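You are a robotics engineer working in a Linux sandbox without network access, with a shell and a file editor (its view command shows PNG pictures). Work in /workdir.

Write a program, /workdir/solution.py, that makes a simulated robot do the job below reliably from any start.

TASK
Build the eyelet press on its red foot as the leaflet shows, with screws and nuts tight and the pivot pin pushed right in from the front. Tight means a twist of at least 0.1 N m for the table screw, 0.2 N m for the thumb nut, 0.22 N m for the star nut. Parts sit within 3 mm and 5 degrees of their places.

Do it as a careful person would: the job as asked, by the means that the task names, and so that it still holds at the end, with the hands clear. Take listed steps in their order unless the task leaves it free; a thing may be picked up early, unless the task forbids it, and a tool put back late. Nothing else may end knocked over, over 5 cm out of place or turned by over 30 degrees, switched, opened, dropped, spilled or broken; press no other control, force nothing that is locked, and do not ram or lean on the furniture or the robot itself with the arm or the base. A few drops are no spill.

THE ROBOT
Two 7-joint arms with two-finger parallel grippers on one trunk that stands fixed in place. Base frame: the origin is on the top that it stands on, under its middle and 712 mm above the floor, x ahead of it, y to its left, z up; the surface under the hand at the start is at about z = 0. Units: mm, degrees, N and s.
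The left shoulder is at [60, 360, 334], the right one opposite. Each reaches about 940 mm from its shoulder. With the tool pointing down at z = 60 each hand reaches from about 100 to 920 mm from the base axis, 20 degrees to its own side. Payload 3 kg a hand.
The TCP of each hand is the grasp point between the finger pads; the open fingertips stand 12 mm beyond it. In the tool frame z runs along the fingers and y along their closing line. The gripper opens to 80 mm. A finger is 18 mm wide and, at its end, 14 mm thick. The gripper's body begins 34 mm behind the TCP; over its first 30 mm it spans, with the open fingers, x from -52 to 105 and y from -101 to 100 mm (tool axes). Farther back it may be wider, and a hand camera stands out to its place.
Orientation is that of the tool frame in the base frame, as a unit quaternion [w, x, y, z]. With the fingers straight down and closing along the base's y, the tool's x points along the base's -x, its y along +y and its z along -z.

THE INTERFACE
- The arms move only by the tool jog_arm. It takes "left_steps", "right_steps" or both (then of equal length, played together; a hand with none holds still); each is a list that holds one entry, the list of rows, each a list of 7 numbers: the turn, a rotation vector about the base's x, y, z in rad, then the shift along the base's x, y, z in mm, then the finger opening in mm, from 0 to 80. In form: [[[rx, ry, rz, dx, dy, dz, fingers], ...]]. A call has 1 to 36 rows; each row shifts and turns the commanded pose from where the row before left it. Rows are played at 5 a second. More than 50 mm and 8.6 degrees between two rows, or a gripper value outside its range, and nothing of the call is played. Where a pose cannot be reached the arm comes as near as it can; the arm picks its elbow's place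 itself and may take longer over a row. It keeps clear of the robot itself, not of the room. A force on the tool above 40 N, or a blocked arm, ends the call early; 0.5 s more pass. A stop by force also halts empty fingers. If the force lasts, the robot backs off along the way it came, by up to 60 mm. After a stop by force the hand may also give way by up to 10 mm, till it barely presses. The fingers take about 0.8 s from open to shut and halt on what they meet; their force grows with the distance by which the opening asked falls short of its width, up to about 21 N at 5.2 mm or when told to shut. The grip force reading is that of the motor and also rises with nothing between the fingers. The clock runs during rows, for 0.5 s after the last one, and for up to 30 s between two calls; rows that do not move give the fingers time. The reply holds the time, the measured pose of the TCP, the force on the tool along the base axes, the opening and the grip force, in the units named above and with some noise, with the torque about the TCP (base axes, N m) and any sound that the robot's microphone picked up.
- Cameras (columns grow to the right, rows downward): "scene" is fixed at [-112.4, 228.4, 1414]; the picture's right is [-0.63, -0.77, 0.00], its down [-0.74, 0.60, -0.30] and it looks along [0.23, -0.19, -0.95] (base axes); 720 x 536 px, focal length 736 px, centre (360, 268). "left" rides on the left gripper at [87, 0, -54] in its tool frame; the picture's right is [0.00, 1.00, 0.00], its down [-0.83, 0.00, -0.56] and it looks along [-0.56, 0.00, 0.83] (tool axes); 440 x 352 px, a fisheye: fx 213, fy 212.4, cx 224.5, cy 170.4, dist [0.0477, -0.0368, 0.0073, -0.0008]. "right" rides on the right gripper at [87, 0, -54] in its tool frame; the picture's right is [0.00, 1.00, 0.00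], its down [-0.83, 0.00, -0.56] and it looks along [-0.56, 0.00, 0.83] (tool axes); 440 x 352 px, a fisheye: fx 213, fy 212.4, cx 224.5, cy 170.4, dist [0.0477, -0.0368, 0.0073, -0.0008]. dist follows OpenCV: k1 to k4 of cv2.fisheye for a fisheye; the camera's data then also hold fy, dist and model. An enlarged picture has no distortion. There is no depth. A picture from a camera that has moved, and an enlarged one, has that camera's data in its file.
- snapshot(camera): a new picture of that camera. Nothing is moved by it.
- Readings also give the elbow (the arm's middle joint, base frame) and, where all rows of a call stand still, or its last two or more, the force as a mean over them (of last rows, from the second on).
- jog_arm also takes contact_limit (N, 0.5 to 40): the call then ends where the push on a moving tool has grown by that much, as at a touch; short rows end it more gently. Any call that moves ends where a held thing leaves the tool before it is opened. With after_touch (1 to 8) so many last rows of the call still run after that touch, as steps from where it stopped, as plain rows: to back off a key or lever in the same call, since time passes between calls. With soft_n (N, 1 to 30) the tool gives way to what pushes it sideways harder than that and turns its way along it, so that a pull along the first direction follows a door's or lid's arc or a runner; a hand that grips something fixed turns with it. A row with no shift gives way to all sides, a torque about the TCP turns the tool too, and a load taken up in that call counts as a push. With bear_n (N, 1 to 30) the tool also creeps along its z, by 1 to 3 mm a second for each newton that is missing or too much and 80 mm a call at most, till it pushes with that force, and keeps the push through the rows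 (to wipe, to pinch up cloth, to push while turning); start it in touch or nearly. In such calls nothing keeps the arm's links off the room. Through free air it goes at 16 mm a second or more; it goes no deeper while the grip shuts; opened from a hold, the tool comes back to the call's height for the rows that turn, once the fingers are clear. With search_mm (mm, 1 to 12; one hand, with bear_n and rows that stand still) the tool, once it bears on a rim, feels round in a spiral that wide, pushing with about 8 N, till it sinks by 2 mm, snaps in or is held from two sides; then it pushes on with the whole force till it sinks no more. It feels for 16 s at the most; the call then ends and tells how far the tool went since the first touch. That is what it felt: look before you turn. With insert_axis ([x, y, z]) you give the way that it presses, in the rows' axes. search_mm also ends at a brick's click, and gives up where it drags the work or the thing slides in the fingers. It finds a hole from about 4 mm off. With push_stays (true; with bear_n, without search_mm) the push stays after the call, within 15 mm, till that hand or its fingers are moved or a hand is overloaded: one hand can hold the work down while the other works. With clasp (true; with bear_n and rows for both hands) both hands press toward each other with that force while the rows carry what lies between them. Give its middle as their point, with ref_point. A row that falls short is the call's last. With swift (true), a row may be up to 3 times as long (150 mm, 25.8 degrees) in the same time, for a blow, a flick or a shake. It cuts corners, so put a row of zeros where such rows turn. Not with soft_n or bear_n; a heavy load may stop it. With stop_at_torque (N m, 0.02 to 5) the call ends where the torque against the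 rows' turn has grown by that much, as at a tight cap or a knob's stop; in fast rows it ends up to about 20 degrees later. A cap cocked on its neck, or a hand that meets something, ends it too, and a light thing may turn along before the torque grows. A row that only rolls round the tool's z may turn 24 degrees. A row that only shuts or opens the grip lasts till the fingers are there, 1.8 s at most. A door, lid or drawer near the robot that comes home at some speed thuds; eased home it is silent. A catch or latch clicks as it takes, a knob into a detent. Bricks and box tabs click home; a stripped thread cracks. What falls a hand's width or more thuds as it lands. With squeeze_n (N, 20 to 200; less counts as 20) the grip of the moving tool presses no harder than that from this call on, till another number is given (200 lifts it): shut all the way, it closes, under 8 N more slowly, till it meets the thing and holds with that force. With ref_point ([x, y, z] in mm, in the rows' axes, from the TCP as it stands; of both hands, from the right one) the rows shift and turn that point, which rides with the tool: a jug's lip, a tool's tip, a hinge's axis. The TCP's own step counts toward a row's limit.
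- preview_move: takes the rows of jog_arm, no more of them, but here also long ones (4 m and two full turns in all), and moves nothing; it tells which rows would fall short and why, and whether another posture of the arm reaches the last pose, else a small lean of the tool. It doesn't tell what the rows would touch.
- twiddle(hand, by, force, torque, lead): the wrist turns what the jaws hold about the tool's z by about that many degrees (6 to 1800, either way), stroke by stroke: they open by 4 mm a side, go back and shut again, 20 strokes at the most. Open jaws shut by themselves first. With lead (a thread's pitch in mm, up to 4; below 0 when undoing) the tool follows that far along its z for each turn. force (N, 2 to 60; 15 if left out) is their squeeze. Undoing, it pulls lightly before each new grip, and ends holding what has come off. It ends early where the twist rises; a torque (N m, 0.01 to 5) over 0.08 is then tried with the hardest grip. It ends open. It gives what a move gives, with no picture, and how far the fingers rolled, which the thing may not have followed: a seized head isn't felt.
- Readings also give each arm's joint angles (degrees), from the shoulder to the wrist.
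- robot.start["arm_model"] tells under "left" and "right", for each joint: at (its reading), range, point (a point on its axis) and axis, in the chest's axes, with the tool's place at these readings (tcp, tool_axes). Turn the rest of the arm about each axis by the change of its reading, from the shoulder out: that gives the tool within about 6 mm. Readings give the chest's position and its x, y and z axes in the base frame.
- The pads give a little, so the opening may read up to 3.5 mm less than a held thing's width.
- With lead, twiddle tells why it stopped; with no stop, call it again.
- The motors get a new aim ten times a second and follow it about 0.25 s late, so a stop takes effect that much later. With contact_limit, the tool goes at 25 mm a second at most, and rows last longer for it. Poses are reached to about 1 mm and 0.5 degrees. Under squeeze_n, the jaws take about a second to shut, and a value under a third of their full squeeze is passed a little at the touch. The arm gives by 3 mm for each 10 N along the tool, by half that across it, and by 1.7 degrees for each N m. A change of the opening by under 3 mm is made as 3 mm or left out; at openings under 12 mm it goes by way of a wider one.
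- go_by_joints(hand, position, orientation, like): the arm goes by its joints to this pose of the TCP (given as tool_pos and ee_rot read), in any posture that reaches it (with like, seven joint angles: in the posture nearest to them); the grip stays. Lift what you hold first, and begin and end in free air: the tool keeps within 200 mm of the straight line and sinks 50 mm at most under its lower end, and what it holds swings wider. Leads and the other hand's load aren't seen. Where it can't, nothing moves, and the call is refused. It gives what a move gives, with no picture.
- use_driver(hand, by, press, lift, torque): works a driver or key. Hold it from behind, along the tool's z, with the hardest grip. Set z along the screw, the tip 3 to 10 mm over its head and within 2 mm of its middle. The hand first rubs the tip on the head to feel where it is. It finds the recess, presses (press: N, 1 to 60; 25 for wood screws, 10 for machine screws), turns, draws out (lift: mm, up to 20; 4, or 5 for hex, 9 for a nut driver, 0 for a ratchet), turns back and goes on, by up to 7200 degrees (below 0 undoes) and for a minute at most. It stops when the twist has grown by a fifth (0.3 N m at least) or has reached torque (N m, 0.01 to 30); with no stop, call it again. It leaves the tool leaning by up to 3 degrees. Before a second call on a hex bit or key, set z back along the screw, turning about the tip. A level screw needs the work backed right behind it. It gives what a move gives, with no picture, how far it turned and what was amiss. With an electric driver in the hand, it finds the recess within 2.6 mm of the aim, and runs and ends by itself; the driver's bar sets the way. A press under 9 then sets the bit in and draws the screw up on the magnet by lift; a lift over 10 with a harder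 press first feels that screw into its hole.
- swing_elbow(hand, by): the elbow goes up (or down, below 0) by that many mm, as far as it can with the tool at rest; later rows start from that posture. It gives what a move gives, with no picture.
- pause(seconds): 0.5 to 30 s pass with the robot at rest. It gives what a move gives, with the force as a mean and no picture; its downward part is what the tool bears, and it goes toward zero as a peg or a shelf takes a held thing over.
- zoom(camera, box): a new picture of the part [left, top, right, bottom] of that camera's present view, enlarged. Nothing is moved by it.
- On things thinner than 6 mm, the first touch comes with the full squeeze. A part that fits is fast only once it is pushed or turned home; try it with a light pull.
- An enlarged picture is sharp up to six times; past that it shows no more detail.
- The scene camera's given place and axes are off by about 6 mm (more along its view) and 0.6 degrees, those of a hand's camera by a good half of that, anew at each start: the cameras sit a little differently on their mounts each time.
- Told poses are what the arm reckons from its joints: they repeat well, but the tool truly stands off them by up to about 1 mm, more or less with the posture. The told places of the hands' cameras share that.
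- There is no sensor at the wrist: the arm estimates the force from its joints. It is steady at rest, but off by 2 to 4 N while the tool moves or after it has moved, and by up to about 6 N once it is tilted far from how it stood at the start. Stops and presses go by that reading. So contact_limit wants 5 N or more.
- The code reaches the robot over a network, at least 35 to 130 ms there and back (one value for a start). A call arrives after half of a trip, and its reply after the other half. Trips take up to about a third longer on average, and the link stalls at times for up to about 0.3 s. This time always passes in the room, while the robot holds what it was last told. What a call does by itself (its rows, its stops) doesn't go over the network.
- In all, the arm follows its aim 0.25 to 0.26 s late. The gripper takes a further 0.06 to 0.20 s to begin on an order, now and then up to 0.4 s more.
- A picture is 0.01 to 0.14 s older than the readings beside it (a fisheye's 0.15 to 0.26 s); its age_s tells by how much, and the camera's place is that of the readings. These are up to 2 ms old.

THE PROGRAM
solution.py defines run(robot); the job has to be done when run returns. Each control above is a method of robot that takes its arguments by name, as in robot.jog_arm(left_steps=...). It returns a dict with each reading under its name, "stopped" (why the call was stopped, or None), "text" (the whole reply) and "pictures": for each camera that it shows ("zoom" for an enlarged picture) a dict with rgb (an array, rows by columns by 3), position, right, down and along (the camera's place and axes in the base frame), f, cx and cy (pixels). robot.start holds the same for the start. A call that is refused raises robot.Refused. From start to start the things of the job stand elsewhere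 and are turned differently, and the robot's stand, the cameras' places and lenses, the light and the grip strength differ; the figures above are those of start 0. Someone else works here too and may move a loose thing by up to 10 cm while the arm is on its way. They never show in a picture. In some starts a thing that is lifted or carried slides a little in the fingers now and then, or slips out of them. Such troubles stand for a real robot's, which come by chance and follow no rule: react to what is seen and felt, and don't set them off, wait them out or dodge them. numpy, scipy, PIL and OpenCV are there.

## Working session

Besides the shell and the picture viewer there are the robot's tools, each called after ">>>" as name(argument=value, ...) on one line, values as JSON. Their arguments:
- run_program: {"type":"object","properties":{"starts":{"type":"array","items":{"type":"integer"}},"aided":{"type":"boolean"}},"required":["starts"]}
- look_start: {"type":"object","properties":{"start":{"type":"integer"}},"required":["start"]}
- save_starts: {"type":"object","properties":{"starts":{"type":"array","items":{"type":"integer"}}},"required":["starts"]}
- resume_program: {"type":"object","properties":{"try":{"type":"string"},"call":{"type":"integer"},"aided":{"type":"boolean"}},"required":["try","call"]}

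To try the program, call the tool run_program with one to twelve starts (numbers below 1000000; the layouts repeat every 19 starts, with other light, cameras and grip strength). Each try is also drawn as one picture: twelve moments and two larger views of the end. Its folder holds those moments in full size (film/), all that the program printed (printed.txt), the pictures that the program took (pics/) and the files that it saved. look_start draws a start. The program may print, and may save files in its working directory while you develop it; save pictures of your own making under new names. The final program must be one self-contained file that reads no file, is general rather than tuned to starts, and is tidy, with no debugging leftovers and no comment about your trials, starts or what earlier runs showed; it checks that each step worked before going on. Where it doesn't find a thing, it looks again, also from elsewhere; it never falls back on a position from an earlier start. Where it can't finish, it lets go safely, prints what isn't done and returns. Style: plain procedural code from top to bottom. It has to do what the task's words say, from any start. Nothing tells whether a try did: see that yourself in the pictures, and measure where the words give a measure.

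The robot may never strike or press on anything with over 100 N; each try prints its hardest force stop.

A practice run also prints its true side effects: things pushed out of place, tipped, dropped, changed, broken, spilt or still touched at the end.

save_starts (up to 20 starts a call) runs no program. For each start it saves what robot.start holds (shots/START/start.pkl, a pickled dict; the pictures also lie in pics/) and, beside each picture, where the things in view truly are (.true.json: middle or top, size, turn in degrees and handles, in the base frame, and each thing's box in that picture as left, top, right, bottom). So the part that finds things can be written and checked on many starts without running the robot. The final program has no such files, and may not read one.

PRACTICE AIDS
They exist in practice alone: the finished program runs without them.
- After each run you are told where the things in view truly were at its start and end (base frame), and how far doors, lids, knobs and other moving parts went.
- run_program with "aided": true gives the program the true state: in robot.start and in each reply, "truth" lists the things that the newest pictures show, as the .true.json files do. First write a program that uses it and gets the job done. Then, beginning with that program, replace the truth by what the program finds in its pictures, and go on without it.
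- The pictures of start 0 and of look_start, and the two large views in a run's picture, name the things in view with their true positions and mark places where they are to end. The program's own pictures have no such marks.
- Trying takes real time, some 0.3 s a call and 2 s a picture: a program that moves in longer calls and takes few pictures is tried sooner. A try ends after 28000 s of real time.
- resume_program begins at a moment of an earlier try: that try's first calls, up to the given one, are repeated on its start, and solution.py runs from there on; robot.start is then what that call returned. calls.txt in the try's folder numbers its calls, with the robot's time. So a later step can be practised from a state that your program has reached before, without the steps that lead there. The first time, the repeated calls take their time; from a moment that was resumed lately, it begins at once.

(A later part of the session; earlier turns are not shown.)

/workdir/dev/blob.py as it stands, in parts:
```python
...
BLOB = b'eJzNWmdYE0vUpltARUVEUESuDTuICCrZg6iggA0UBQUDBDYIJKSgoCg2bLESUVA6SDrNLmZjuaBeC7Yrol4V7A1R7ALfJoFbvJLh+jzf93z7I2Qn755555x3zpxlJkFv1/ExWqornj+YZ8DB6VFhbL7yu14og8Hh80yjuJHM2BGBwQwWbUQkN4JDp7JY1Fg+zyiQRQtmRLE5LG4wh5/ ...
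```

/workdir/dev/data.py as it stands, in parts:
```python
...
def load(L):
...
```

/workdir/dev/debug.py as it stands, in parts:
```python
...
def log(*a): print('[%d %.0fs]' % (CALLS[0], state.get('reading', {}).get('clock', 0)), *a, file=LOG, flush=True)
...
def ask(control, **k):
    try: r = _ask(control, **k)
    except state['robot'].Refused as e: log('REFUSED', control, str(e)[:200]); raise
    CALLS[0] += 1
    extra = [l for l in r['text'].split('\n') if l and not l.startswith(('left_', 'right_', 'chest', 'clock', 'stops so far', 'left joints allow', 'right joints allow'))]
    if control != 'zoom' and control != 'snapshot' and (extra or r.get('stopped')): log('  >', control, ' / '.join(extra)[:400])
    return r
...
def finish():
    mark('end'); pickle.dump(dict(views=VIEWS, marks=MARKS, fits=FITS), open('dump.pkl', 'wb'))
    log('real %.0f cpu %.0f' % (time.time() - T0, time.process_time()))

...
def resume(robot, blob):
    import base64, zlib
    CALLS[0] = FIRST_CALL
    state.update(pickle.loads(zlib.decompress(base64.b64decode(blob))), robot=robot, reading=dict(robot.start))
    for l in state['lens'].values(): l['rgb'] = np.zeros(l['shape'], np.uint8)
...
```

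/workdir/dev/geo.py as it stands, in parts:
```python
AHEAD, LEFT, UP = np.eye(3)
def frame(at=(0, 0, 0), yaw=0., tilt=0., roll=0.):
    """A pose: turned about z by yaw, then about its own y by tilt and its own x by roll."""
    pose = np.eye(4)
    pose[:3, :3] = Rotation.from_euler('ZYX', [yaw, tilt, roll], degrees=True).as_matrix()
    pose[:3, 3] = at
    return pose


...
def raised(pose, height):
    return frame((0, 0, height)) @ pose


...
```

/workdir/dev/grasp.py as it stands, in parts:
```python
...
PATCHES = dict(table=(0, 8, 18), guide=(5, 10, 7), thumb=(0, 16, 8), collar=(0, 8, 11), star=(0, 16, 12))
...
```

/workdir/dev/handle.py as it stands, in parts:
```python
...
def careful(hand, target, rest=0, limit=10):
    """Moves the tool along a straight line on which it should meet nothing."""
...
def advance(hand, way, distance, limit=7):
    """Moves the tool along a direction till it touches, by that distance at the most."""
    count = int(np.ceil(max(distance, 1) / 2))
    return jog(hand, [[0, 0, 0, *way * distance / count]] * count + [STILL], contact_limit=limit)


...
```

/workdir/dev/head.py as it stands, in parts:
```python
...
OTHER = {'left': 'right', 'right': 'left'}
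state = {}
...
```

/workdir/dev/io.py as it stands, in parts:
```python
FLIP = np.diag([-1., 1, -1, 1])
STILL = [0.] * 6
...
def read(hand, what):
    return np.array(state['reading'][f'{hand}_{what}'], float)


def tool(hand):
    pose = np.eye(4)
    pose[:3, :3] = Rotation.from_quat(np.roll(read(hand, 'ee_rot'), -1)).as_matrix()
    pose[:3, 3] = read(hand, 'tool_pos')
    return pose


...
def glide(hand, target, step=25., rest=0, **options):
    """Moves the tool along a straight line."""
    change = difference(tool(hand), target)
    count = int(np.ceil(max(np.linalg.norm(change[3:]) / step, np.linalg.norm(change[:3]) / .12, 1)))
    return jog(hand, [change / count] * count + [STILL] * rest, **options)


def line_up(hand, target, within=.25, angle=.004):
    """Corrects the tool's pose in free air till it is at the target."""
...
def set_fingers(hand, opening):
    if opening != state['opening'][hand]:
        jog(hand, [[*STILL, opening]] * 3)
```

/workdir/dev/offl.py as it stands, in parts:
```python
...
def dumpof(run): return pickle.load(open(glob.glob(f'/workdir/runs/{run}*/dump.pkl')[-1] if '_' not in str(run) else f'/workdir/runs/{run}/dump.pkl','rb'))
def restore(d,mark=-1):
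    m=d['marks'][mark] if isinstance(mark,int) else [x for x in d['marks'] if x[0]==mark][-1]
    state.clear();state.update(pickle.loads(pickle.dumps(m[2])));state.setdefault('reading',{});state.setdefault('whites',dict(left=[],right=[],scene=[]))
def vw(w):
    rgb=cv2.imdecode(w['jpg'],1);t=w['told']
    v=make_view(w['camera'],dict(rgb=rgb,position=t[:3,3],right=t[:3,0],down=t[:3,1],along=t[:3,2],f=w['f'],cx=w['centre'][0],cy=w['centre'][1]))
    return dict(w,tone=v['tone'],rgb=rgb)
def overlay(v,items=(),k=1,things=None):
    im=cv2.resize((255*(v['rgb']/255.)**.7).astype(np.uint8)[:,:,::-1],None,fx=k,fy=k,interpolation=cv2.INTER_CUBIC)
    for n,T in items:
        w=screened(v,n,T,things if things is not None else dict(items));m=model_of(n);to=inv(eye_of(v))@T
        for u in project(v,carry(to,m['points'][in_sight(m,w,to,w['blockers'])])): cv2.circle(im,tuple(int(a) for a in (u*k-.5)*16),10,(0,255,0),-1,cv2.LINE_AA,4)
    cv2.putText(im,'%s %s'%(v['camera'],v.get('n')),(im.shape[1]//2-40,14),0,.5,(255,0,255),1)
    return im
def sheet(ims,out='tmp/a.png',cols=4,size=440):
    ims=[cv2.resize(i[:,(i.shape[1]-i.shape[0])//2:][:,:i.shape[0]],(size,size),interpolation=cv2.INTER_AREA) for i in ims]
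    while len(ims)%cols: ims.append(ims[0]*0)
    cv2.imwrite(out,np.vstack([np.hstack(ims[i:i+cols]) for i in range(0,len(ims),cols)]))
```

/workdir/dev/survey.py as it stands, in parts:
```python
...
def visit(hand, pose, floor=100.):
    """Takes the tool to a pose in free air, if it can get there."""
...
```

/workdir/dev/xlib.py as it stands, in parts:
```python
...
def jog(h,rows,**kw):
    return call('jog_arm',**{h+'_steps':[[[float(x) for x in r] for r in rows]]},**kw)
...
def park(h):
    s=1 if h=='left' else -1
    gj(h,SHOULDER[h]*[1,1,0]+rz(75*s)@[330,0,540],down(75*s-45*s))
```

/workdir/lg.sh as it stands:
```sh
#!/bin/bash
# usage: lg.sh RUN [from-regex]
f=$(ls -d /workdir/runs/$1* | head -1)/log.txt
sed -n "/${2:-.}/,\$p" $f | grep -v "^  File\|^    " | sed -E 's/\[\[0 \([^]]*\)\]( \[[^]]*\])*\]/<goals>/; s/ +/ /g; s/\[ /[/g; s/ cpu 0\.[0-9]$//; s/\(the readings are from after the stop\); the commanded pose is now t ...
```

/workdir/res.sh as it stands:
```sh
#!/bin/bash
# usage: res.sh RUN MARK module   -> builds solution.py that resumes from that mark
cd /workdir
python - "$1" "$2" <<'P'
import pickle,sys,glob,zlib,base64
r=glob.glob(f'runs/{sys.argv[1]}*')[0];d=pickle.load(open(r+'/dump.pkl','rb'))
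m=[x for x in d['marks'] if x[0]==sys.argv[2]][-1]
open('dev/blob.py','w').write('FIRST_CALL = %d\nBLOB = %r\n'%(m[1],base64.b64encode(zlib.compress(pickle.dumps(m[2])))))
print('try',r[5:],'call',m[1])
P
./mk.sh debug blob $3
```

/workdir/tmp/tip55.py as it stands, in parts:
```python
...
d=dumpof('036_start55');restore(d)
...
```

```bash
cd /workdir && for s in 57 59 62 64; do echo "== $s"; W=150 ./lg.sh 038_start$s | sed -E 's/the commanded pose.*//; s/the force on the tool changed by as much as was asked/touch/' | grep -a -B5 "TROUBLE.*slide" | grep -v "^--" | head -12; done; ls runs/038_start57; head -c 300 runs/038_start57/log.txt
```

```text
== 57
[3201 3197s] fit ram [1929, 1930] d [-0.11 0.2 -2.67] [-1.77 -0.36 0.03] score 0.62 sight 0.51
[3201 3197s] MARK mount ram
[3207 3209s] fit star [1931] d [1.1 0.6 -0. ] [-0. 0. -0.33] score 0.46 sight 0.55
[3209 3216s] fit star [1932] d [-0.39 -0.14 0. ] [-0. 0. -0.43] score 0.48 sight 0.94
[3221 3237s] fit star [1933] d [0.45 -0.41 0. ] [0. 0. 1.06] score 0.00 sight 0.14
[3223 3247s] TROUBLE mount star the star did not slide along
== 59
[265 240s] RESULT table ('(115.3 172.3 -2.1 | 75.4 0 0)', array([115.31, 172.32, 1.89]))
[274 260s] fit table [167] d [-0.7 -0.94 0.02] [0. 0. 0.18] score 0.62 sight 1.00
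[277 269s] fit table [168] d [1.55 -0.03 0.03] [0. -0. 0.04] score 0.41 sight 0.77
[280 275s] > jog_arm stopped in row 14 (right hand): touch; 
[284 284s] fit table [169] d [-12.81 8.08 0. ] [-0. -0. 0.71] score 0.13 sight 0.88
[287 296s] TROUBLE mount table the table did not slide along
== 62
[2186 2229s] fit spring [1304, 1305] d [0.51 0.92 -4.09] [-0.66 -0.04 0. ] score 0.57 sight 1.01
[2186 2229s] MARK mount spring
[2191 2258s] fit collar [1306] d [1.27 -1.15 -0.01] [0. -0. 0.] score 0.59 sight 1.00
[2193 2264s] fit collar [1307] d [0.1 0.52 -0.01] [-0. -0. 0.] score 0.44 sight 1.00
[2206 2287s] fit collar [1308] d [0.34 0.1 -0. ] [-0. 0. 0.] score 0.02 sight 0.13
[2208 2298s] TROUBLE mount collar the collar did not slide along
[2476 2533s] EXAMINE collar [159.45 267.1 4.78] views 1468 1468 0.57 (159.7 267.9 -0.2 | 0 0 0) 0.55 (159.6 267.9 -0.9 | 0 0.3 -1.0)
[2476 2533s] RESULT collar ('(159.7 267.9 -0.2 | -45.0 0 0)', array([159.69, 267.9 , 3.78]))
[2482 2572s] fit collar [1469] d [0.37 -1.58 -0.01] [0. 0. -0.02] score 0.62 sight 1.00
[2485 2581s] fit collar [1470] d [0.48 0.11 -0.01] [-0. -0. 0.] score 0.47 sight 1.00
[2493 2598s] fit collar [1471] d [-0.15 -0.21 -0. ] [0. -0. 0.] score 0.02 sight 0.10
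[2496 2611s] TROUBLE mount collar the collar did not slide along
== 64
[136 96s] found spring (185.7 239.1 -0.7 | 0 0.0 0) 0.52 0.39 0.23 0.01
[136 96s] MARK take_stock parts
[142 137s] fit table [92] d [-0.14 0.05 -0. ] [0. -0. -0.21] score 0.73 sight 1.00
[144 143s] fit table [93] d [-0.37 0.04 -0. ] [0. -0. -0.02] score 0.69 sight 0.79
[150 158s] fit table [94] d [8.09 0.96 0.01] [-0. 0. -0.63] score 0.19 sight 0.63
[152 167s] TROUBLE mount table the table did not slide along
calls.txt
dump.pkl
film
film.png
log.txt
pics
printed.txt
solution.py
[92 31s]    found foot (333.8 -42.7 0.2 | -90.4 -0.0 0.0) 0.62 0.38 0.10 0.01
[92 31s]    found fan (448.8 343.7 -0.4 | 10.8 0.0 -0.0) 0.47 0.30 0.13 0.05
[92 31s]    found leaflet (481.4 -143.9 2.1 | -5.4 0.0 0.0) 0.40 0.40 0.27 0.25
[113 61s]    fit foot [76]  d [ 0.25  0.24 -1.99] [-0.02  0.08  0
```

```bash
cd /workdir && cat > tmp/fits.py <<'E'
exec(open('dev/offl.py').read())
ims=[]
for a in sys.argv[1:]:
    if '_' in a: d=dumpof(glob.glob(f'runs/{a}*')[0][5:]);restore(d);continue
    n=int(a);v=vw(d['views'][n]);F=[f for f in d['fits'] if n in f[1]]
    last={f[0]:f for f in F}
    ims.append(overlay(v,[(f[0],f[3]) for f in last.values()],2,F[-1][4]) if F else overlay(v,[],2))
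sheet(ims,cols=min(int(os.environ.get('C',4)),len(ims)),size=int(os.environ.get('S',330)))
E
python tmp/fits.py 038_start57 1932 1933 038_start59 168 169 038_start62 1307 1308 038_start64 93 94; sed -n '145,152p' runs/038_start64/calls.txt | cut -c1-300; sed -n '2194,2207p' runs/038_start62/calls.txt | cut -c1-200; grep -a -c "take \|slide " runs/038_start64/log.txt; tail -3 dev/debug.py | cut -c1-100; grep -n "^traced" dev/debug.py
```

```text
145 144.6 s jog_arm
146 148.2 s jog_arm
147 149.7 s jog_arm
148 155.3 s jog_arm
149 157.7 s jog_arm
150 157.9 s zoom
151 161.0 s jog_arm
152 166.8 s jog_arm
2194 2265.6 s jog_arm
2195 2266.8 s jog_arm
2196 2268.0 s jog_arm
2197 2269.1 s jog_arm
2198 2270.3 s jog_arm
2199 2271.5 s jog_arm
2200 2273.1 s jog_arm
2201 2276.6 s jog_arm
2202 2278.0 s jog_arm
2203 2283.6 s jog_arm
2204 2285.8 s jog_arm
2205 2286.9 s jog_arm
2206 2287.0 s zoom
2207 2291.8 s jog_arm
22
    log('EXAMINE', name, ball_of(name, place)[:3], 'views', n, len(VIEWS) - 1, *['%.2f %s' % (s, pp(
    if r: FITS.append((name, list(range(n, len(VIEWS))), place, r[0][1], all_things(), CALLS[0]))
    return r
```

View /workdir/tmp/a.png

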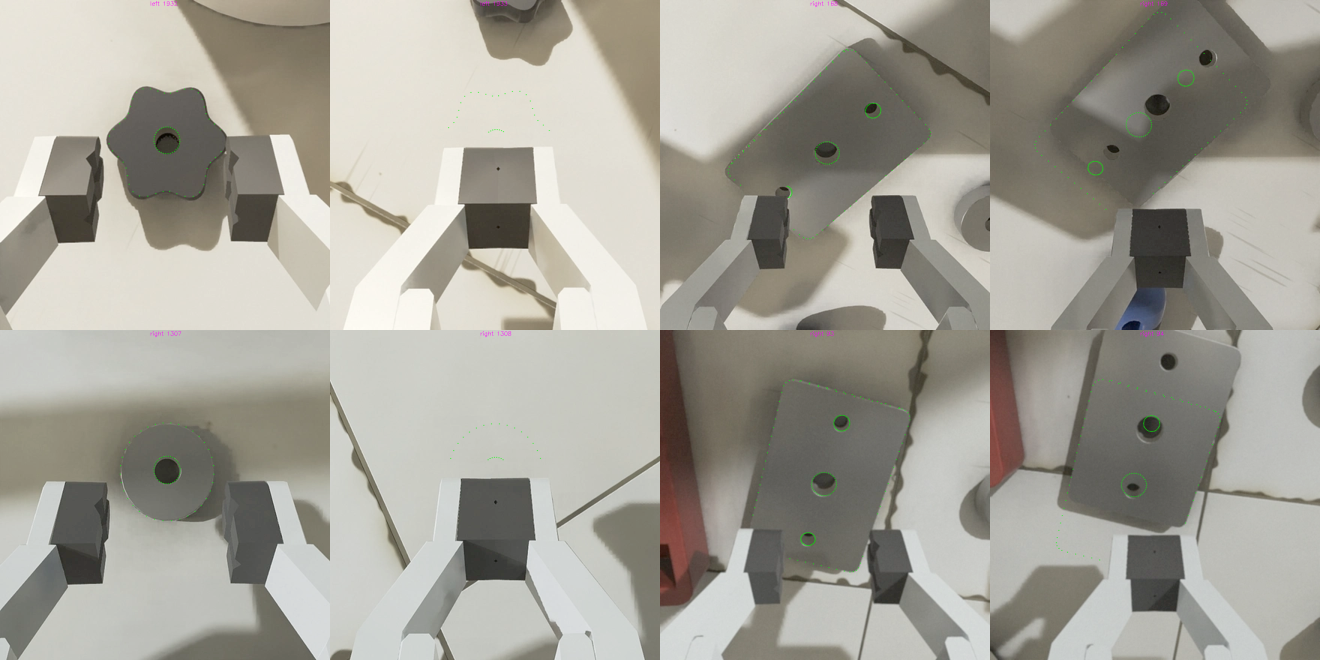

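```bash
cd /workdir && tail -14 dev/debug.py | head -4 | cut -c1-150; python - <<'E'
s=open('/workdir/dev/debug.py').read()
s+="\ntraced('plan_move', 'take', 'bring', 'aim', 'push_home', 'set_down', 'make_room', 'slide', 'plan_slide', 'hand_over', 'refresh')\n"
open('/workdir/dev/debug.py','w').write(s)
E
grep -l "slide" dev/e*.py; grep -h -a -B3 "\] slide " runs/03[0-6]*/log.txt | grep "fit\|slide" | cut -c1-150; grep -n "truth" dev/e*.py dev/xlib.py | head -3 | cut -c1-200
cat > dev/e13.py <<'E'
TN = dict(collar='clamp collar', table='press table', star='star nut', thumb='thumb nut', guide='edge guide')
def true_at(hand, name):
    r = ask('snapshot', camera=hand)
    t = [x for x in r['truth'] if x['name'] == TN[name]]
    return np.array(t[0]['middle'], float) if t else np.full(3, np.nan)
def run(robot):
    resume(robot, BLOB)
    try:
        for name, hand, yaw in (('collar', 'right', -50), ('table', 'right', 0)):
            x, height, radius = PATCHES[name]
            for k, (tilt, rad, force, step) in enumerate([(40, radius, 8, 4), (40, -radius, 8, 4), (40, -radius, 16, 4), (40, -radius, 4, 4), (40, -radius, 8, 1.5), (55, -radius, 8, 4), (20, -radius, 8, 4), (3, 0, 8, 4)]):
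                place = frame(state['things'][name][:3, 3], yaw)
                target = place @ frame((rad, 0, height), tilt=tilt) @ FLIP @ frame((9, 0, -12)); way = place[:3, 0] * (1 if k < 2 or k % 2 else -1)
                set_fingers(hand, 0)
                if k == 0:
                    park(OTHER[hand]); log(visit(hand, frame((40 * way[0], 40 * way[1], 140)) @ target))
                glide(hand, raised(target, 25), 10, contact_limit=10); line_up(hand, raised(target, 25), .5)
                p0 = true_at(hand, name)
                advance(hand, -UP, 26, 6); a = tool(hand)
                pressing = dict(bear_n=force, insert_axis=[0, 0, -1])
                jog(hand, [STILL] * 4, **pressing); b = tool(hand); fb = read(hand, 'ft_force')
                jog(hand, [[0, 0, 0, *way * step]] * int(16 / step), **pressing); c = tool(hand); fc = read(hand, 'ft_force')
                careful(hand, raised(tool(hand), 30), 2, 20); e = tool(hand)
                p1 = true_at(hand, name)
                log('EXP', name, tilt, rad, force, step, 'dir', way @ place[:3, 0], *[((q - target)[:3, 3] @ place[:3, :3]).round(1) for q in (a, b, c, e)], 'f', fb @ place[:3, :3], fc @ place[:3, :3], 'moved', (p1 - p0) @ place[:3, :3])
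                if np.isfinite(p1).all(): state['things'][name][:2, 3] = p1[:2]
            careful(hand, frame((30 * way[0], 30 * way[1], 120)) @ tool(hand))
    except Exception: log(traceback.format_exc()); print(traceback.format_exc()[-300:])
    finish()
E
python - <<'E'
import json,glob
f=glob.glob('/workdir/shots/*/pics/*scene*.true.json')[0];j=json.load(open(f));print(type(j),(j if isinstance(j,list) else list(j.items()))[0])
E
./res.sh 038_start62 "take_stock parts" e13
```

```text
_search = search
def search(name, views):
    mark('search ' + name)
    _search(name, views)
[1125 1815s] plan_slide collar <dict> 20.24  -> <right tilt 55 cost 15 0 wait 30 at (174.4 259.4 22.3 | -30.0 55.0 -0.0) top [174. 182. 164.]> cpu 3.0
[1130 1852s]    fit collar [260]  d [-1.3   0.06 -0.  ] [ 0.   -0.   -0.02] score 0.62 sight 1.00
[1132 1858s]    fit collar [261]  d [ 0.79  0.06 -0.  ] [-0.  0.  0.] score 0.42 sight 0.06
[1132 1858s] slide collar <right tilt 55 cost 15 0 wait 30 at (174.4 259.4 22.3 | -30.0 55.0 -0.0) top [174. 182. 164.]> RAISED Trouble('the collar is
[1225 1907s] plan_slide collar <dict> 36  -> <right tilt 55 cost 15 0 wait -45 at (174.4 259.4 22.3 | -30.0 55.0 -0.0) top [237. 197. 180.]> cpu 3.8
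[1230 1944s]    fit collar [337]  d [-1.6  0.3 -0. ] [0.   0.   0.01] score 0.70 sight 1.00
[1232 1952s]    fit collar [338]  d [ 0.77 -0.31 -0.  ] [0. 0. 0.] score 0.37 sight 0.05
[1232 1952s] slide collar <right tilt 55 cost 15 0 wait -45 at (174.4 259.4 22.3 | -30.0 55.0 -0.0) top [237. 197. 180.]> RAISED Trouble('the collar i
[1324 2001s] plan_slide collar <dict> 36  -> <right tilt 55 cost 15 0 wait -45 at (174.4 259.3 22.3 | -30.0 55.0 -0.0) top [237. 196. 180.]> cpu 4.7
[1330 2040s]    fit collar [414]  d [-1.71  0.47 -0.  ] [0.   0.   0.01] score 0.69 sight 1.00
[1332 2048s]    fit collar [415]  d [ 1.09 -0.19 -0.  ] [0. 0. 0.] score 0.31 sight 0.05
[1332 2048s] slide collar <right tilt 55 cost 15 0 wait -45 at (174.4 259.3 22.3 | -30.0 55.0 -0.0) top [237. 196. 180.]> RAISED Trouble('the collar i
[1425 2098s] plan_slide collar <dict> 36  -> <right tilt 55 cost 15 0 wait -45 at (174.7 259.7 22.3 | -30.0 55.0 -0.0) top [237. 197. 180.]> cpu 4.1
[1430 2135s]    fit collar [491]  d [-1.89 -0.33 -0.  ] [0.   0.   0.01] score 0.70 sight 1.00
[1432 2143s]    fit collar [492]  d [ 1.15  0.32 -0.  ] [-0.  0.  0.] score 0.34 sight 0.05
[1432 2143s] slide collar <right tilt 55 cost 15 0 wait -45 at (174.7 259.7 22.3 | -30.0 55.0 -0.0) top [237. 197. 180.]> RAISED Trouble('the collar i
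[1525 2194s] plan_slide collar <dict> 36  -> <right tilt 55 cost 15 0 wait -45 at (174.4 259.6 22.3 | -30.0 55.0 -0.0) top [237. 197. 180.]> cpu 4.0
[1531 2233s]    fit collar [568]  d [-1.49 -0.17 -0.  ] [0.   0.   0.01] score 0.70 sight 1.00
[1533 2241s]    fit collar [569]  d [ 0.69  0.28 -0.  ] [-0.  0.  0.] score 0.43 sight 0.06
[1533 2241s] slide collar <right tilt 55 cost 15 0 wait -45 at (174.4 259.6 22.3 | -30.0 55.0 -0.0) top [237. 197. 180.]> RAISED Trouble('the collar i
[1626 2291s] plan_slide collar <dict> 36  -> <right tilt 55 cost 15 0 wait -45 at (174.5 259.5 22.3 | -30.0 55.0 -0.0) top [237. 197. 180.]> cpu 3.9
[1631 2328s]    fit collar [645]  d [-1.31  0.06 -0.  ] [0. 0. 0.] score 0.61 sight 1.00
[1633 2336s]    fit collar [646]  d [ 0.33  0.08 -0.  ] [-0.  0.  0.] score 0.33 sight 0.05
[1633 2336s] slide collar <right tilt 55 cost 15 0 wait -45 at (174.5 259.5 22.3 | -30.0 55.0 -0.0) top [237. 197. 180.]> RAISED Trouble('the collar i
[139 126s]    fit table [91]  d [-1.15 -0.39 -0.01] [-0.   -0.   -0.14] score 0.77 sight 1.00
[141 132s]    fit table [92]  d [ 0.08  0.23 -0.01] [-0.   -0.   -0.06] score 0.68 sight 0.61
[152 151s]    fit table [93]  d [ 6.27 -4.55  0.  ] [ 0.   -0.   -0.23] score 0.29 sight 0.64
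[154 160s] slide table <right tilt 20 cost 14 0 wait 30 at (304.8 136.9 22.4 | 97.4 20.0 0.0) top [305. 137. 167.]>  -> None cpu 0.2
[2034 1590s] plan_slide guide <dict> 36  -> <left tilt 55 cost 23 0 wait -45 at (225.3 401.1 24.3 | 68.9 55.0 0.0) top [225. 401. 309.]> cpu 2.5
[2038 1623s]    fit guide [1352]  d [0. 0. 0.] [0. 0. 0.] score 0.00 sight 0.00
[2040 1635s] slide guide <left tilt 55 cost 23 0 wait -45 at (225.3 401.1 24.3 | 68.9 55.0 0.0) top [225. 401. 309.]> RAISED Blocked('the left hand wa
[2232 1785s]    fit guide [1500]  d [-0.61  2.    0.  ] [-0.    0.    1.85] score 0.18 sight 0.13
[2235 1800s] slide guide <left tilt 55 cost 43 0 wait -45 at (225.3 401.1 24.3 | 68.9 55.0 0.0) top [225. 401. 309.]> RAISED Trouble('the guide did no
[3616 2814s] plan_slide collar <dict> 55  -> <left tilt 55 cost 43 0 wait -45 at (87.2 481.7 22.3 | 75.0 55.0 -0.0) top [ 87. 532. 167.]> cpu 4.4
[3625 2839s]    fit collar [2434]  d [-0.86  1.6  -0.  ] [0.   0.   0.01] score 0.57 sight 1.00
[3628 2848s]    fit collar [2435]  d [-0.08 -0.3   0.  ] [ 0. -0. -0.] score 0.50 sight 0.07
[3628 2848s] slide collar <left tilt 55 cost 43 0 wait -45 at (87.2 481.7 22.3 | 75.0 55.0 -0.0) top [ 87. 532. 167.]> RAISED Trouble('the collar is n
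[4062 3040s] plan_slide collar <dict> 55  -> <left tilt 55 cost 43 0 wait -45 at (86.9 482.1 21.8 | 75.0 55.0 -0.0) top [ 87. 532. 167.]> cpu 4.2
[4066 3057s]    fit collar [2801]  d [-0.4   1.11  0.  ] [ 0.  0. -0.] score 0.55 sight 1.00
[4069 3066s]    fit collar [2802]  d [-0.1  0.1  0. ] [ 0. -0. -0.] score 0.51 sight 0.07
[4069 3066s] slide collar <left tilt 55 cost 43 0 wait -45 at (86.9 482.1 21.8 | 75.0 55.0 -0.0) top [ 87. 532. 167.]> RAISED Trouble('the collar is n
[4244 3147s] plan_slide collar <dict> 55  -> <left tilt 55 cost 43 0 wait -45 at (87.0 481.6 22.3 | 75.0 55.0 -0.0) top [ 87. 532. 167.]> cpu 4.7
[4248 3165s]    fit collar [2948]  d [-0.57  1.73 -0.  ] [0. 0. 0.] score 0.56 sight 1.00
[4251 3174s]    fit collar [2949]  d [-0.13 -0.31  0.  ] [ 0. -0. -0.] score 0.51 sight 0.07
[4251 3174s] slide collar <left tilt 55 cost 43 0 wait -45 at (87.0 481.6 22.3 | 75.0 55.0 -0.0) top [ 87. 532. 167.]> RAISED Trouble('the collar is n
dev/e11.py:4:        def truth():
dev/e11.py:5:            t = [x for x in ask('snapshot', camera=hand).get('truth', []) if 'thumb' in str(x)]
dev/e11.py:16:        log(truth())
<class 'dict'> ('time_s', 0.0)
try 038_start62 call 129
2345 /workdir/solution.py
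```

```bash
cd /workdir && ls && wc -l dev/*.py && cat mk.sh res.sh lg.sh && cat dev/head.py dev/geo.py
```

```text
dev
dev_old2
dev_old3
dev_old4
dev_old5
lg.sh
mk.sh
mont.py
pics
res.sh
runs
shots
solution.py
start0
tmp
     2 dev/blob.py
    46 dev/body.py
    10 dev/data.py
    90 dev/debug.py
   123 dev/drive.py
    42 dev/drop.py
    28 dev/e1.py
    22 dev/e10.py
    34 dev/e11.py
    19 dev/e12.py
    29 dev/e13.py
    33 dev/e2.py
    38 dev/e3.py
    29 dev/e4.py
    16 dev/e5.py
    13 dev/e6.py
    14 dev/e7.py
    16 dev/e8.py
    96 dev/e9.py
   143 dev/find.py
   112 dev/fit.py
    47 dev/geo.py
   230 dev/grasp.py
   315 dev/handle.py
    25 dev/head.py
    54 dev/io.py
   282 dev/job.py
    80 dev/kin.py
    89 dev/mod.py
    58 dev/off.py
    25 dev/offl.py
    15 dev/offsee.py
    82 dev/parts.py
   222 dev/plan.py
   120 dev/see.py
    10 dev/showshots.py
     1 dev/step.py
   218 dev/survey.py
     8 dev/t1.py
    10 dev/t2.py
    11 dev/watch.py
    75 dev/xlib.py
    44 dev/y.py
  2976 total
#!/bin/bash
# usage: mk.sh extra...   (modules appended after the final ones)
cd /workdir/dev
out=/workdir/solution.py; : > $out
first=1
for m in head geo kin mod parts fit see body io plan find survey grasp handle drive job "$@"; do
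  [ -f $m.py ] || continue
  [ $first = 1 ] || printf '\n\n' >> $out
  first=0; cat $m.py >> $out
done
python -c "exec(open('$out').read(),{'open':lambda *a:None})" && wc -l $out
#!/bin/bash
# usage: res.sh RUN MARK module   -> builds solution.py that resumes from that mark
cd /workdir
python - "$1" "$2" <<'P'
import pickle,sys,glob,zlib,base64
r=glob.glob(f'runs/{sys.argv[1]}*')[0];d=pickle.load(open(r+'/dump.pkl','rb'))
m=[x for x in d['marks'] if x[0]==sys.argv[2]][-1]
open('dev/blob.py','w').write('FIRST_CALL = %d\nBLOB = %r\n'%(m[1],base64.b64encode(zlib.compress(pickle.dumps(m[2])))))
print('try',r[5:],'call',m[1])
P
./mk.sh debug blob $3
#!/bin/bash
# usage: lg.sh RUN [from-regex]
f=$(ls -d /workdir/runs/$1* | head -1)/log.txt
sed -n "/${2:-.}/,\$p" $f | grep -v "^  File\|^    " | sed -E 's/\[\[0 \([^]]*\)\]( \[[^]]*\])*\]/<goals>/; s/ +/ /g; s/\[ /[/g; s/ cpu 0\.[0-9]$//; s/\(the readings are from after the stop\); the commanded pose is now the measured one//; s/-0\.0([ )])/0\1/g; s/ 0\.0([ )])/ 0\1/g' | cut -c1-${W:-230}
"""Builds the eyelet press on its foot, step by step as the leaflet shows. Units: mm, degrees, N."""
from itertools import combinations, product

import cv2
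import numpy as np
from scipy.optimize import least_squares
from scipy.sparse.csgraph import dijkstra
from scipy.spatial import cKDTree
from scipy.spatial.transform import Rotation

HANDS = ('left', 'right')
OTHER = {'left': 'right', 'right': 'left'}
state = {}


class Trouble(Exception):
    """A step did not work."""


class Blocked(Trouble):
    """An arm could not go the way that was planned."""


class NoWay(Trouble):
    """A thing cannot be set down where it is wanted with the grip that it is held in."""
AHEAD, LEFT, UP = np.eye(3)


def frame(at=(0, 0, 0), yaw=0., tilt=0., roll=0.):
    """A pose: turned about z by yaw, then about its own y by tilt and its own x by roll."""
    pose = np.eye(4)
    pose[:3, :3] = Rotation.from_euler('ZYX', [yaw, tilt, roll], degrees=True).as_matrix()
    pose[:3, 3] = at
    return pose


def nudge(step):
    """The pose that shifts by step[:3] (mm) and turns by the rotation vector step[3:] (degrees)."""
    pose = np.eye(4)
    pose[:3, :3] = cv2.Rodrigues(np.radians(np.array(step[3:], float)))[0]
    pose[:3, 3] = step[:3]
    return pose


def inv(pose):
    return np.linalg.inv(pose)


def carry(pose, points):
    return np.asarray(points, float) @ pose[:3, :3].T + pose[:3, 3]


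def yaw_of(pose):
    return np.degrees(np.arctan2(pose[1, 0], pose[0, 0]))


def raised(pose, height):
    return frame((0, 0, height)) @ pose


def difference(pose, target):
    """The turn (rad) and shift from one pose to another, as in a row."""
    return np.r_[Rotation.from_matrix(target[:3, :3] @ pose[:3, :3].T).as_rotvec(), target[:3, 3] - pose[:3, 3]]


def alike(pose, other, distance, angle):
    change = difference(pose, other)
    return np.linalg.norm(change[3:]) < distance and np.degrees(np.linalg.norm(change[:3])) < angle


def first(row):
    return row[0]
```

```bash
cd /workdir && cat dev/parts.py dev/io.py
```

```text
SIDEWAYS, OTHER_SIDE, LENGTHWAYS = frame(roll=90), frame(roll=-90), frame(tilt=90)
SHEET, CAGE = frame(tilt=-63.2), frame((0, 0, 265), tilt=-90)
CHEEK = [[34.3, 22], [66.3, 22], [66.3, 71], [59.3, 78], [41.3, 78], [34.3, 71]]
STAR = disc(2, sides=48) * (17.25 + 1.93 * np.cos(np.arange(48) * np.pi / 4))[:, None]
MODELS = dict(
    foot=build(prism(oblong(194, 84, 50, 0, 12), 1, 19), prism(oblong(190, 80, 50), 19, 20, ''), hole(disc(10.3), 20),
               *[hole(disc(5.8, x), 20) for x in (-28, 28)],
               *[prism(disc(10.4, x, side * y), 20, 24.3, 't', weight=.3) for x, y in ((-33, 35), (137, 31)) for side in (1, -1)],
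               prism(disc(6.1, 63), 20, 40.4, 's'), prism(oblong(20, 20, 117), 20, 98.5, 'bs', weight=2),
               prism(oblong(16.5, 16.5, 117), 98.5, 101.7, 't'), prism(disc(8, 117), 101.7, 121.2, 's'), gap=4),
    tray=build(prism(oblong(199, 148), 0, 8, 'tb'), prism(oblong(90.7, 32, -50, 52, 4), 8, 17.5, 't'),
               prism(oblong(32, 32, 22.2, 52, 4), 8, 19.8, 't'), hole(disc(10.4, 22.2, 52), 19.8),
               prism(oblong(32, 32, 72.1, 52, 4), 8, 37.5, 't'), prism(oblong(11.7, 23.8, -24), 8, 13, 't'),
               *[prism(oblong(7.3, 6, x, y), 8, 20.5, 't') for x in (61.5, 78) for y in (-36.5, -50.3)], gap=5),
    leaflet=build(prism(oblong(54, 123, 46, -134, 7), -1, 0, 't', SHEET, 2), prism(oblong(297, 420, 148.5), -2, 0, 't', SHEET),
                  *[hole(oblong(88, 80, 141 + 88 * row, 80 * column), 0, SHEET, .5) for row in (0, 1) for column in range(-2, 3)],
                  *[hole(oblong(88, width, 53, y), 0, SHEET, .5) for width, y in ((80, 160), (160, 40), (160, -120))], gap=10),
    fan=build(prism(disc(40, 10, -75), 40, 42, '', CAGE),
              *lathed(CAGE, (-5, 200, ''), (28, 268, '')), prism(disc(268), 28, 38, 't', CAGE, 3),
              *lathed(CAGE, (38, 268, ''), (73, 185, 't'), (81, 90, 't')),
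              prism(disc(100), -110, -5, '', CAGE), prism(disc(205, -10), 0, 22, 't'),
              prism(disc(60, 40), 22, 220, ''), prism(disc(70, -62), 22, 55, ''), gap=12),
    driver=build(*lathed(LENGTHWAYS, (-25, 24.8, ''), (-8, 25.5, 'bs'), (-3, 23, 's'), (0, 16, 'st')),
                 *lathed(LENGTHWAYS, (-103, 18, ''), (-100, 26, 'bs'), (-95, 31, 's'), (-88, 32.5, 'st'), (-58, 32.5, 's'),
                         (-40, 29.5, 's'), (-25, 24.8, 's')),
                 prism(disc(6), 0, 86, 'st', LENGTHWAYS), *lathed(LENGTHWAYS, (86, 5.6, ''), (97, 5.4, 's'), (101, 1.5, 's'))),
    table=build(prism(oblong(80, 54, corner=4.2), 0, 8), hole(disc(10.9), 8), *[hole(disc(6.65, x), 8) for x in (-28, 28)]),
    screw=build(prism(disc(11), 18, 21.3), prism(disc(5.9), 1, 18, 's'), prism(disc(9), 21.3, 22, ''), prism(disc(4), 0, 1, ''), gap=2),
    anvil=build(prism(disc(20), 20.5, 30), prism(disc(9.8), 0, 20.5, 's'), prism(disc(5), 30, 34, 't', weight=.3)),
    guide=build(prism(oblong(36, 48, corner=2), 0, 10), prism(oblong(5, 48, -15.5), 10, 18, 'ts'), hole(disc(6.6, 4), 10)),
    thumb=build(prism(disc(25.8), 6.8, 16), prism(disc(15), 0, 6.8, 'bs'), hole(disc(6.3), 16)),
    tube=build(prism(oblong(32, 32, corner=3.4), 0, 60), hole(oblong(20.9, 20.9), 60)),
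    arm=build(prism(oblong(156, 34, 59, 0, 7.8), 0, 21.6), hole(oblong(20.6, 20.6, 117), 21.6), hole(disc(13), 22),
              prism(disc(30.9, sides=12), 21.6, 24.6, 't'), prism(CHEEK, 6.7, 12.7, at=SIDEWAYS),
              prism(CHEEK, -12.7, -6.7, at=SIDEWAYS), prism(oblong(3, 13.4, 35.8), 22, 56.9, 't'),
              hole(disc(8.8, 50.3, 65), 12.7, SIDEWAYS), hole(disc(8.8, 50.3, -65), 12.7, OTHER_SIDE)),
    spring=build(prism(disc(22.6), 0, 26)),
    collar=build(prism(disc(32), 0, 8), hole(disc(9), 8)),
    ram=build(prism(disc(22), 79.5, 88), prism(disc(11.8), 0, 79.5, 's')),
    star=build(prism(STAR, 5, 16), prism(disc(18), 0, 5, 'bs'), hole(disc(8.5), 16)),
    lever=build(prism(disc(17.6), -130, -76, 'bs', LENGTHWAYS), prism(oblong(64, 11.8, -44), -7, 7, 'tb'),
                prism([[-8, -12], [8, -12], [12, -8], [12, 8], [8, 12], [-8, 12], [-12, 8], [-12, -8]], -5.9, 5.9, at=SIDEWAYS),
                hole(disc(9), 5.9, SIDEWAYS), hole(disc(9), 5.9, OTHER_SIDE)),
    pin=build(prism(disc(19), 0, 12, at=SIDEWAYS), prism(disc(8), -36, 0, 's', SIDEWAYS)),
)
NEUTRAL = (-.05, .03)
COLOURS = dict(leaflet=((-1.3, -.4), (.15, .7), (.02, .3)), fan=((-.7, .2), (-.7, -.15), (-.2, .05)),
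               foot=((-1.3, -.7), (.4, .7), (.15, .35)), arm=((-1.35, -.7), (.35, .65), (.12, .3)),
               tray=((-.9, -.2), (.55, 1.1), (-.25, -.05)), driver=((-.9, -.2), (-.8, -.3), (-.05, .2)),
               table=((-.95, -.4), (0, .18), NEUTRAL), collar=((-.95, -.4), (0, .18), NEUTRAL),
               screw=((-1, -.2), (0, .25), NEUTRAL), ram=((-.9, -.2), (0, .2), NEUTRAL),
               guide=((-.6, .3), (0, .22), NEUTRAL), spring=((-1.3, -.6), (-.55, -.25), (-.03, .08)),
               anvil=((-1.15, -.4), (.6, 1.15), (-.27, -.1)), thumb=((-1.15, -.4), (.6, 1.15), (-.27, -.1)),
               pin=((-.8, -.2), (.9, 1.3), (-.45, -.28)), tube=((-1.6, -.8), (-.08, .1), NEUTRAL),
               star=((-1.6, -.85), (-.08, .1), NEUTRAL), lever=((-1.7, -.95), (-.08, .1), NEUTRAL))
LEVEL, ALL_ROUND = np.eye(4), range(0, 360, 4)
# The poses of things that are the right way up, and the yaws in which they are looked for.
UPRIGHT = dict(foot=[(LEVEL, ALL_ROUND)], tray=[(LEVEL, ALL_ROUND)], leaflet=[(LEVEL, range(-20, 21, 2))],
               fan=[(LEVEL, range(-30, 51, 5))], driver=[(frame((0, 0, 12.3), tilt=3.5), range(0, 360, 3))],
               table=[(LEVEL, range(0, 180, 6))], guide=[(LEVEL, range(0, 360, 9))], tube=[(LEVEL, range(0, 90, 10))],
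               arm=[(LEVEL, ALL_ROUND)], star=[(LEVEL, range(0, 60, 12))], anvil=[(LEVEL, [0]), (frame((0, 0, 8)), [0])],
               lever=[(frame((0, 0, height), tilt=-1.3), ALL_ROUND) for height in (12.3, 20.3)],
               pin=[(frame((0, 0, 9.4), roll=-8.7), range(0, 360, 10))],
               **{name: [(LEVEL, [0])] for name in ('thumb', 'spring', 'collar', 'screw', 'ram')})
# The tilts and rolls in which parts may come to rest when they fall.
FALLEN = dict(screw=[(81.5, 0), (180, 0)], anvil=[(76, 0), (90, 0), (152, 0)], thumb=[(51.5, 0), (90, 0), (180, 0)],
              guide=[(90, 0), (-90, 0), (14.5, 180), (0, 90), (0, -90)], tube=[(90, 0)], arm=[(0, 92), (0, -92)], spring=[(90, 0)],
              ram=[(86.3, 0), (180, 0)], star=[(0, 90), (180, 0)], lever=[(2, 90)], pin=[(0, 90)])
# These lie on their sides, at a height and a slope that have to be seen.
LYING = ('lever', 'driver')
# The axes of round things.
AXES = dict(driver=0, pin=1, **dict.fromkeys(('screw', 'anvil', 'thumb', 'spring', 'collar', 'ram'), 2))
# The score from which a thing counts as found, where it isn't the usual one.
SURE = dict(leaflet=.28, fan=.28, tray=.28, driver=.27, spring=.33)
# The leaflet's order: what each part sits on, its seat there, and how far before the seat it first meets something.
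SEATS = dict(table=('foot', frame((0, 0, 20)), 0), screw1=('foot', frame((-28, 0, 16)), 12), screw2=('foot', frame((28, 0, 16)), 12),
             anvil=('foot', frame((0, 0, 7.5)), 20.5), guide=('foot', frame((59, 0, 20)), 20.5),
             thumb=('foot', frame((63, 0, 30)), 10.5), tube=('foot', frame((117, 0, 20)), 101.5),
             arm=('foot', frame((0, 0, 80)), 41.5), spring=('arm', frame((0, 0, 22)), 3),
             collar=('foot', frame((117, 0, 102)), 19.5), ram=('arm', frame((0, 0, -31.5)), 79.5),
             star=('foot', frame((117, 0, 110)), 11.5), lever=('arm', frame((50.3, 0, 65)), 25),
             pin=('arm', frame((50.3, -12.7, 65)), 36))
FLIP = np.diag([-1., 1, -1, 1])
STILL = [0.] * 6


def ask(control, **arguments):
    reply = getattr(state['robot'], control)(**arguments)
    state['reading'].update(reply)
    return reply


def read(hand, what):
    return np.array(state['reading'][f'{hand}_{what}'], float)


def tool(hand):
    pose = np.eye(4)
    pose[:3, :3] = Rotation.from_quat(np.roll(read(hand, 'ee_rot'), -1)).as_matrix()
    pose[:3, 3] = read(hand, 'tool_pos')
    return pose


def jog(hand, rows, **options):
    """Plays rows; those without an opening keep the last one. Gives the reason of a stop, if any."""
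    full = []
    for row in rows:
        state['opening'][hand] = row[6] if len(row) > 6 else state['opening'][hand]
        full.append([float(value) for value in (*row[:6], state['opening'][hand])])
    for index in range(0, len(full), 36):
        stopped = ask('jog_arm', **{hand + '_steps': [full[index:index + 36]]}, **options)['stopped']
        if stopped:
            return stopped
    return None


def glide(hand, target, step=25., rest=0, **options):
    """Moves the tool along a straight line."""
    change = difference(tool(hand), target)
    count = int(np.ceil(max(np.linalg.norm(change[3:]) / step, np.linalg.norm(change[:3]) / .12, 1)))
    return jog(hand, [change / count] * count + [STILL] * rest, **options)


def line_up(hand, target, within=.25):
    """Corrects the tool's pose in free air till it is at the target."""
    for _ in range(6):
        miss = difference(tool(hand), target)
        if np.linalg.norm(miss[3:] * [1, 1, .5]) < within and np.linalg.norm(miss[:3]) < .004:
            return
        if glide(hand, target, 4, rest=2, contact_limit=8):
            raise Trouble('the hand met something while lining up')


def set_fingers(hand, opening):
    if opening != state['opening'][hand]:
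        jog(hand, [[*STILL, opening]] * 3)
```

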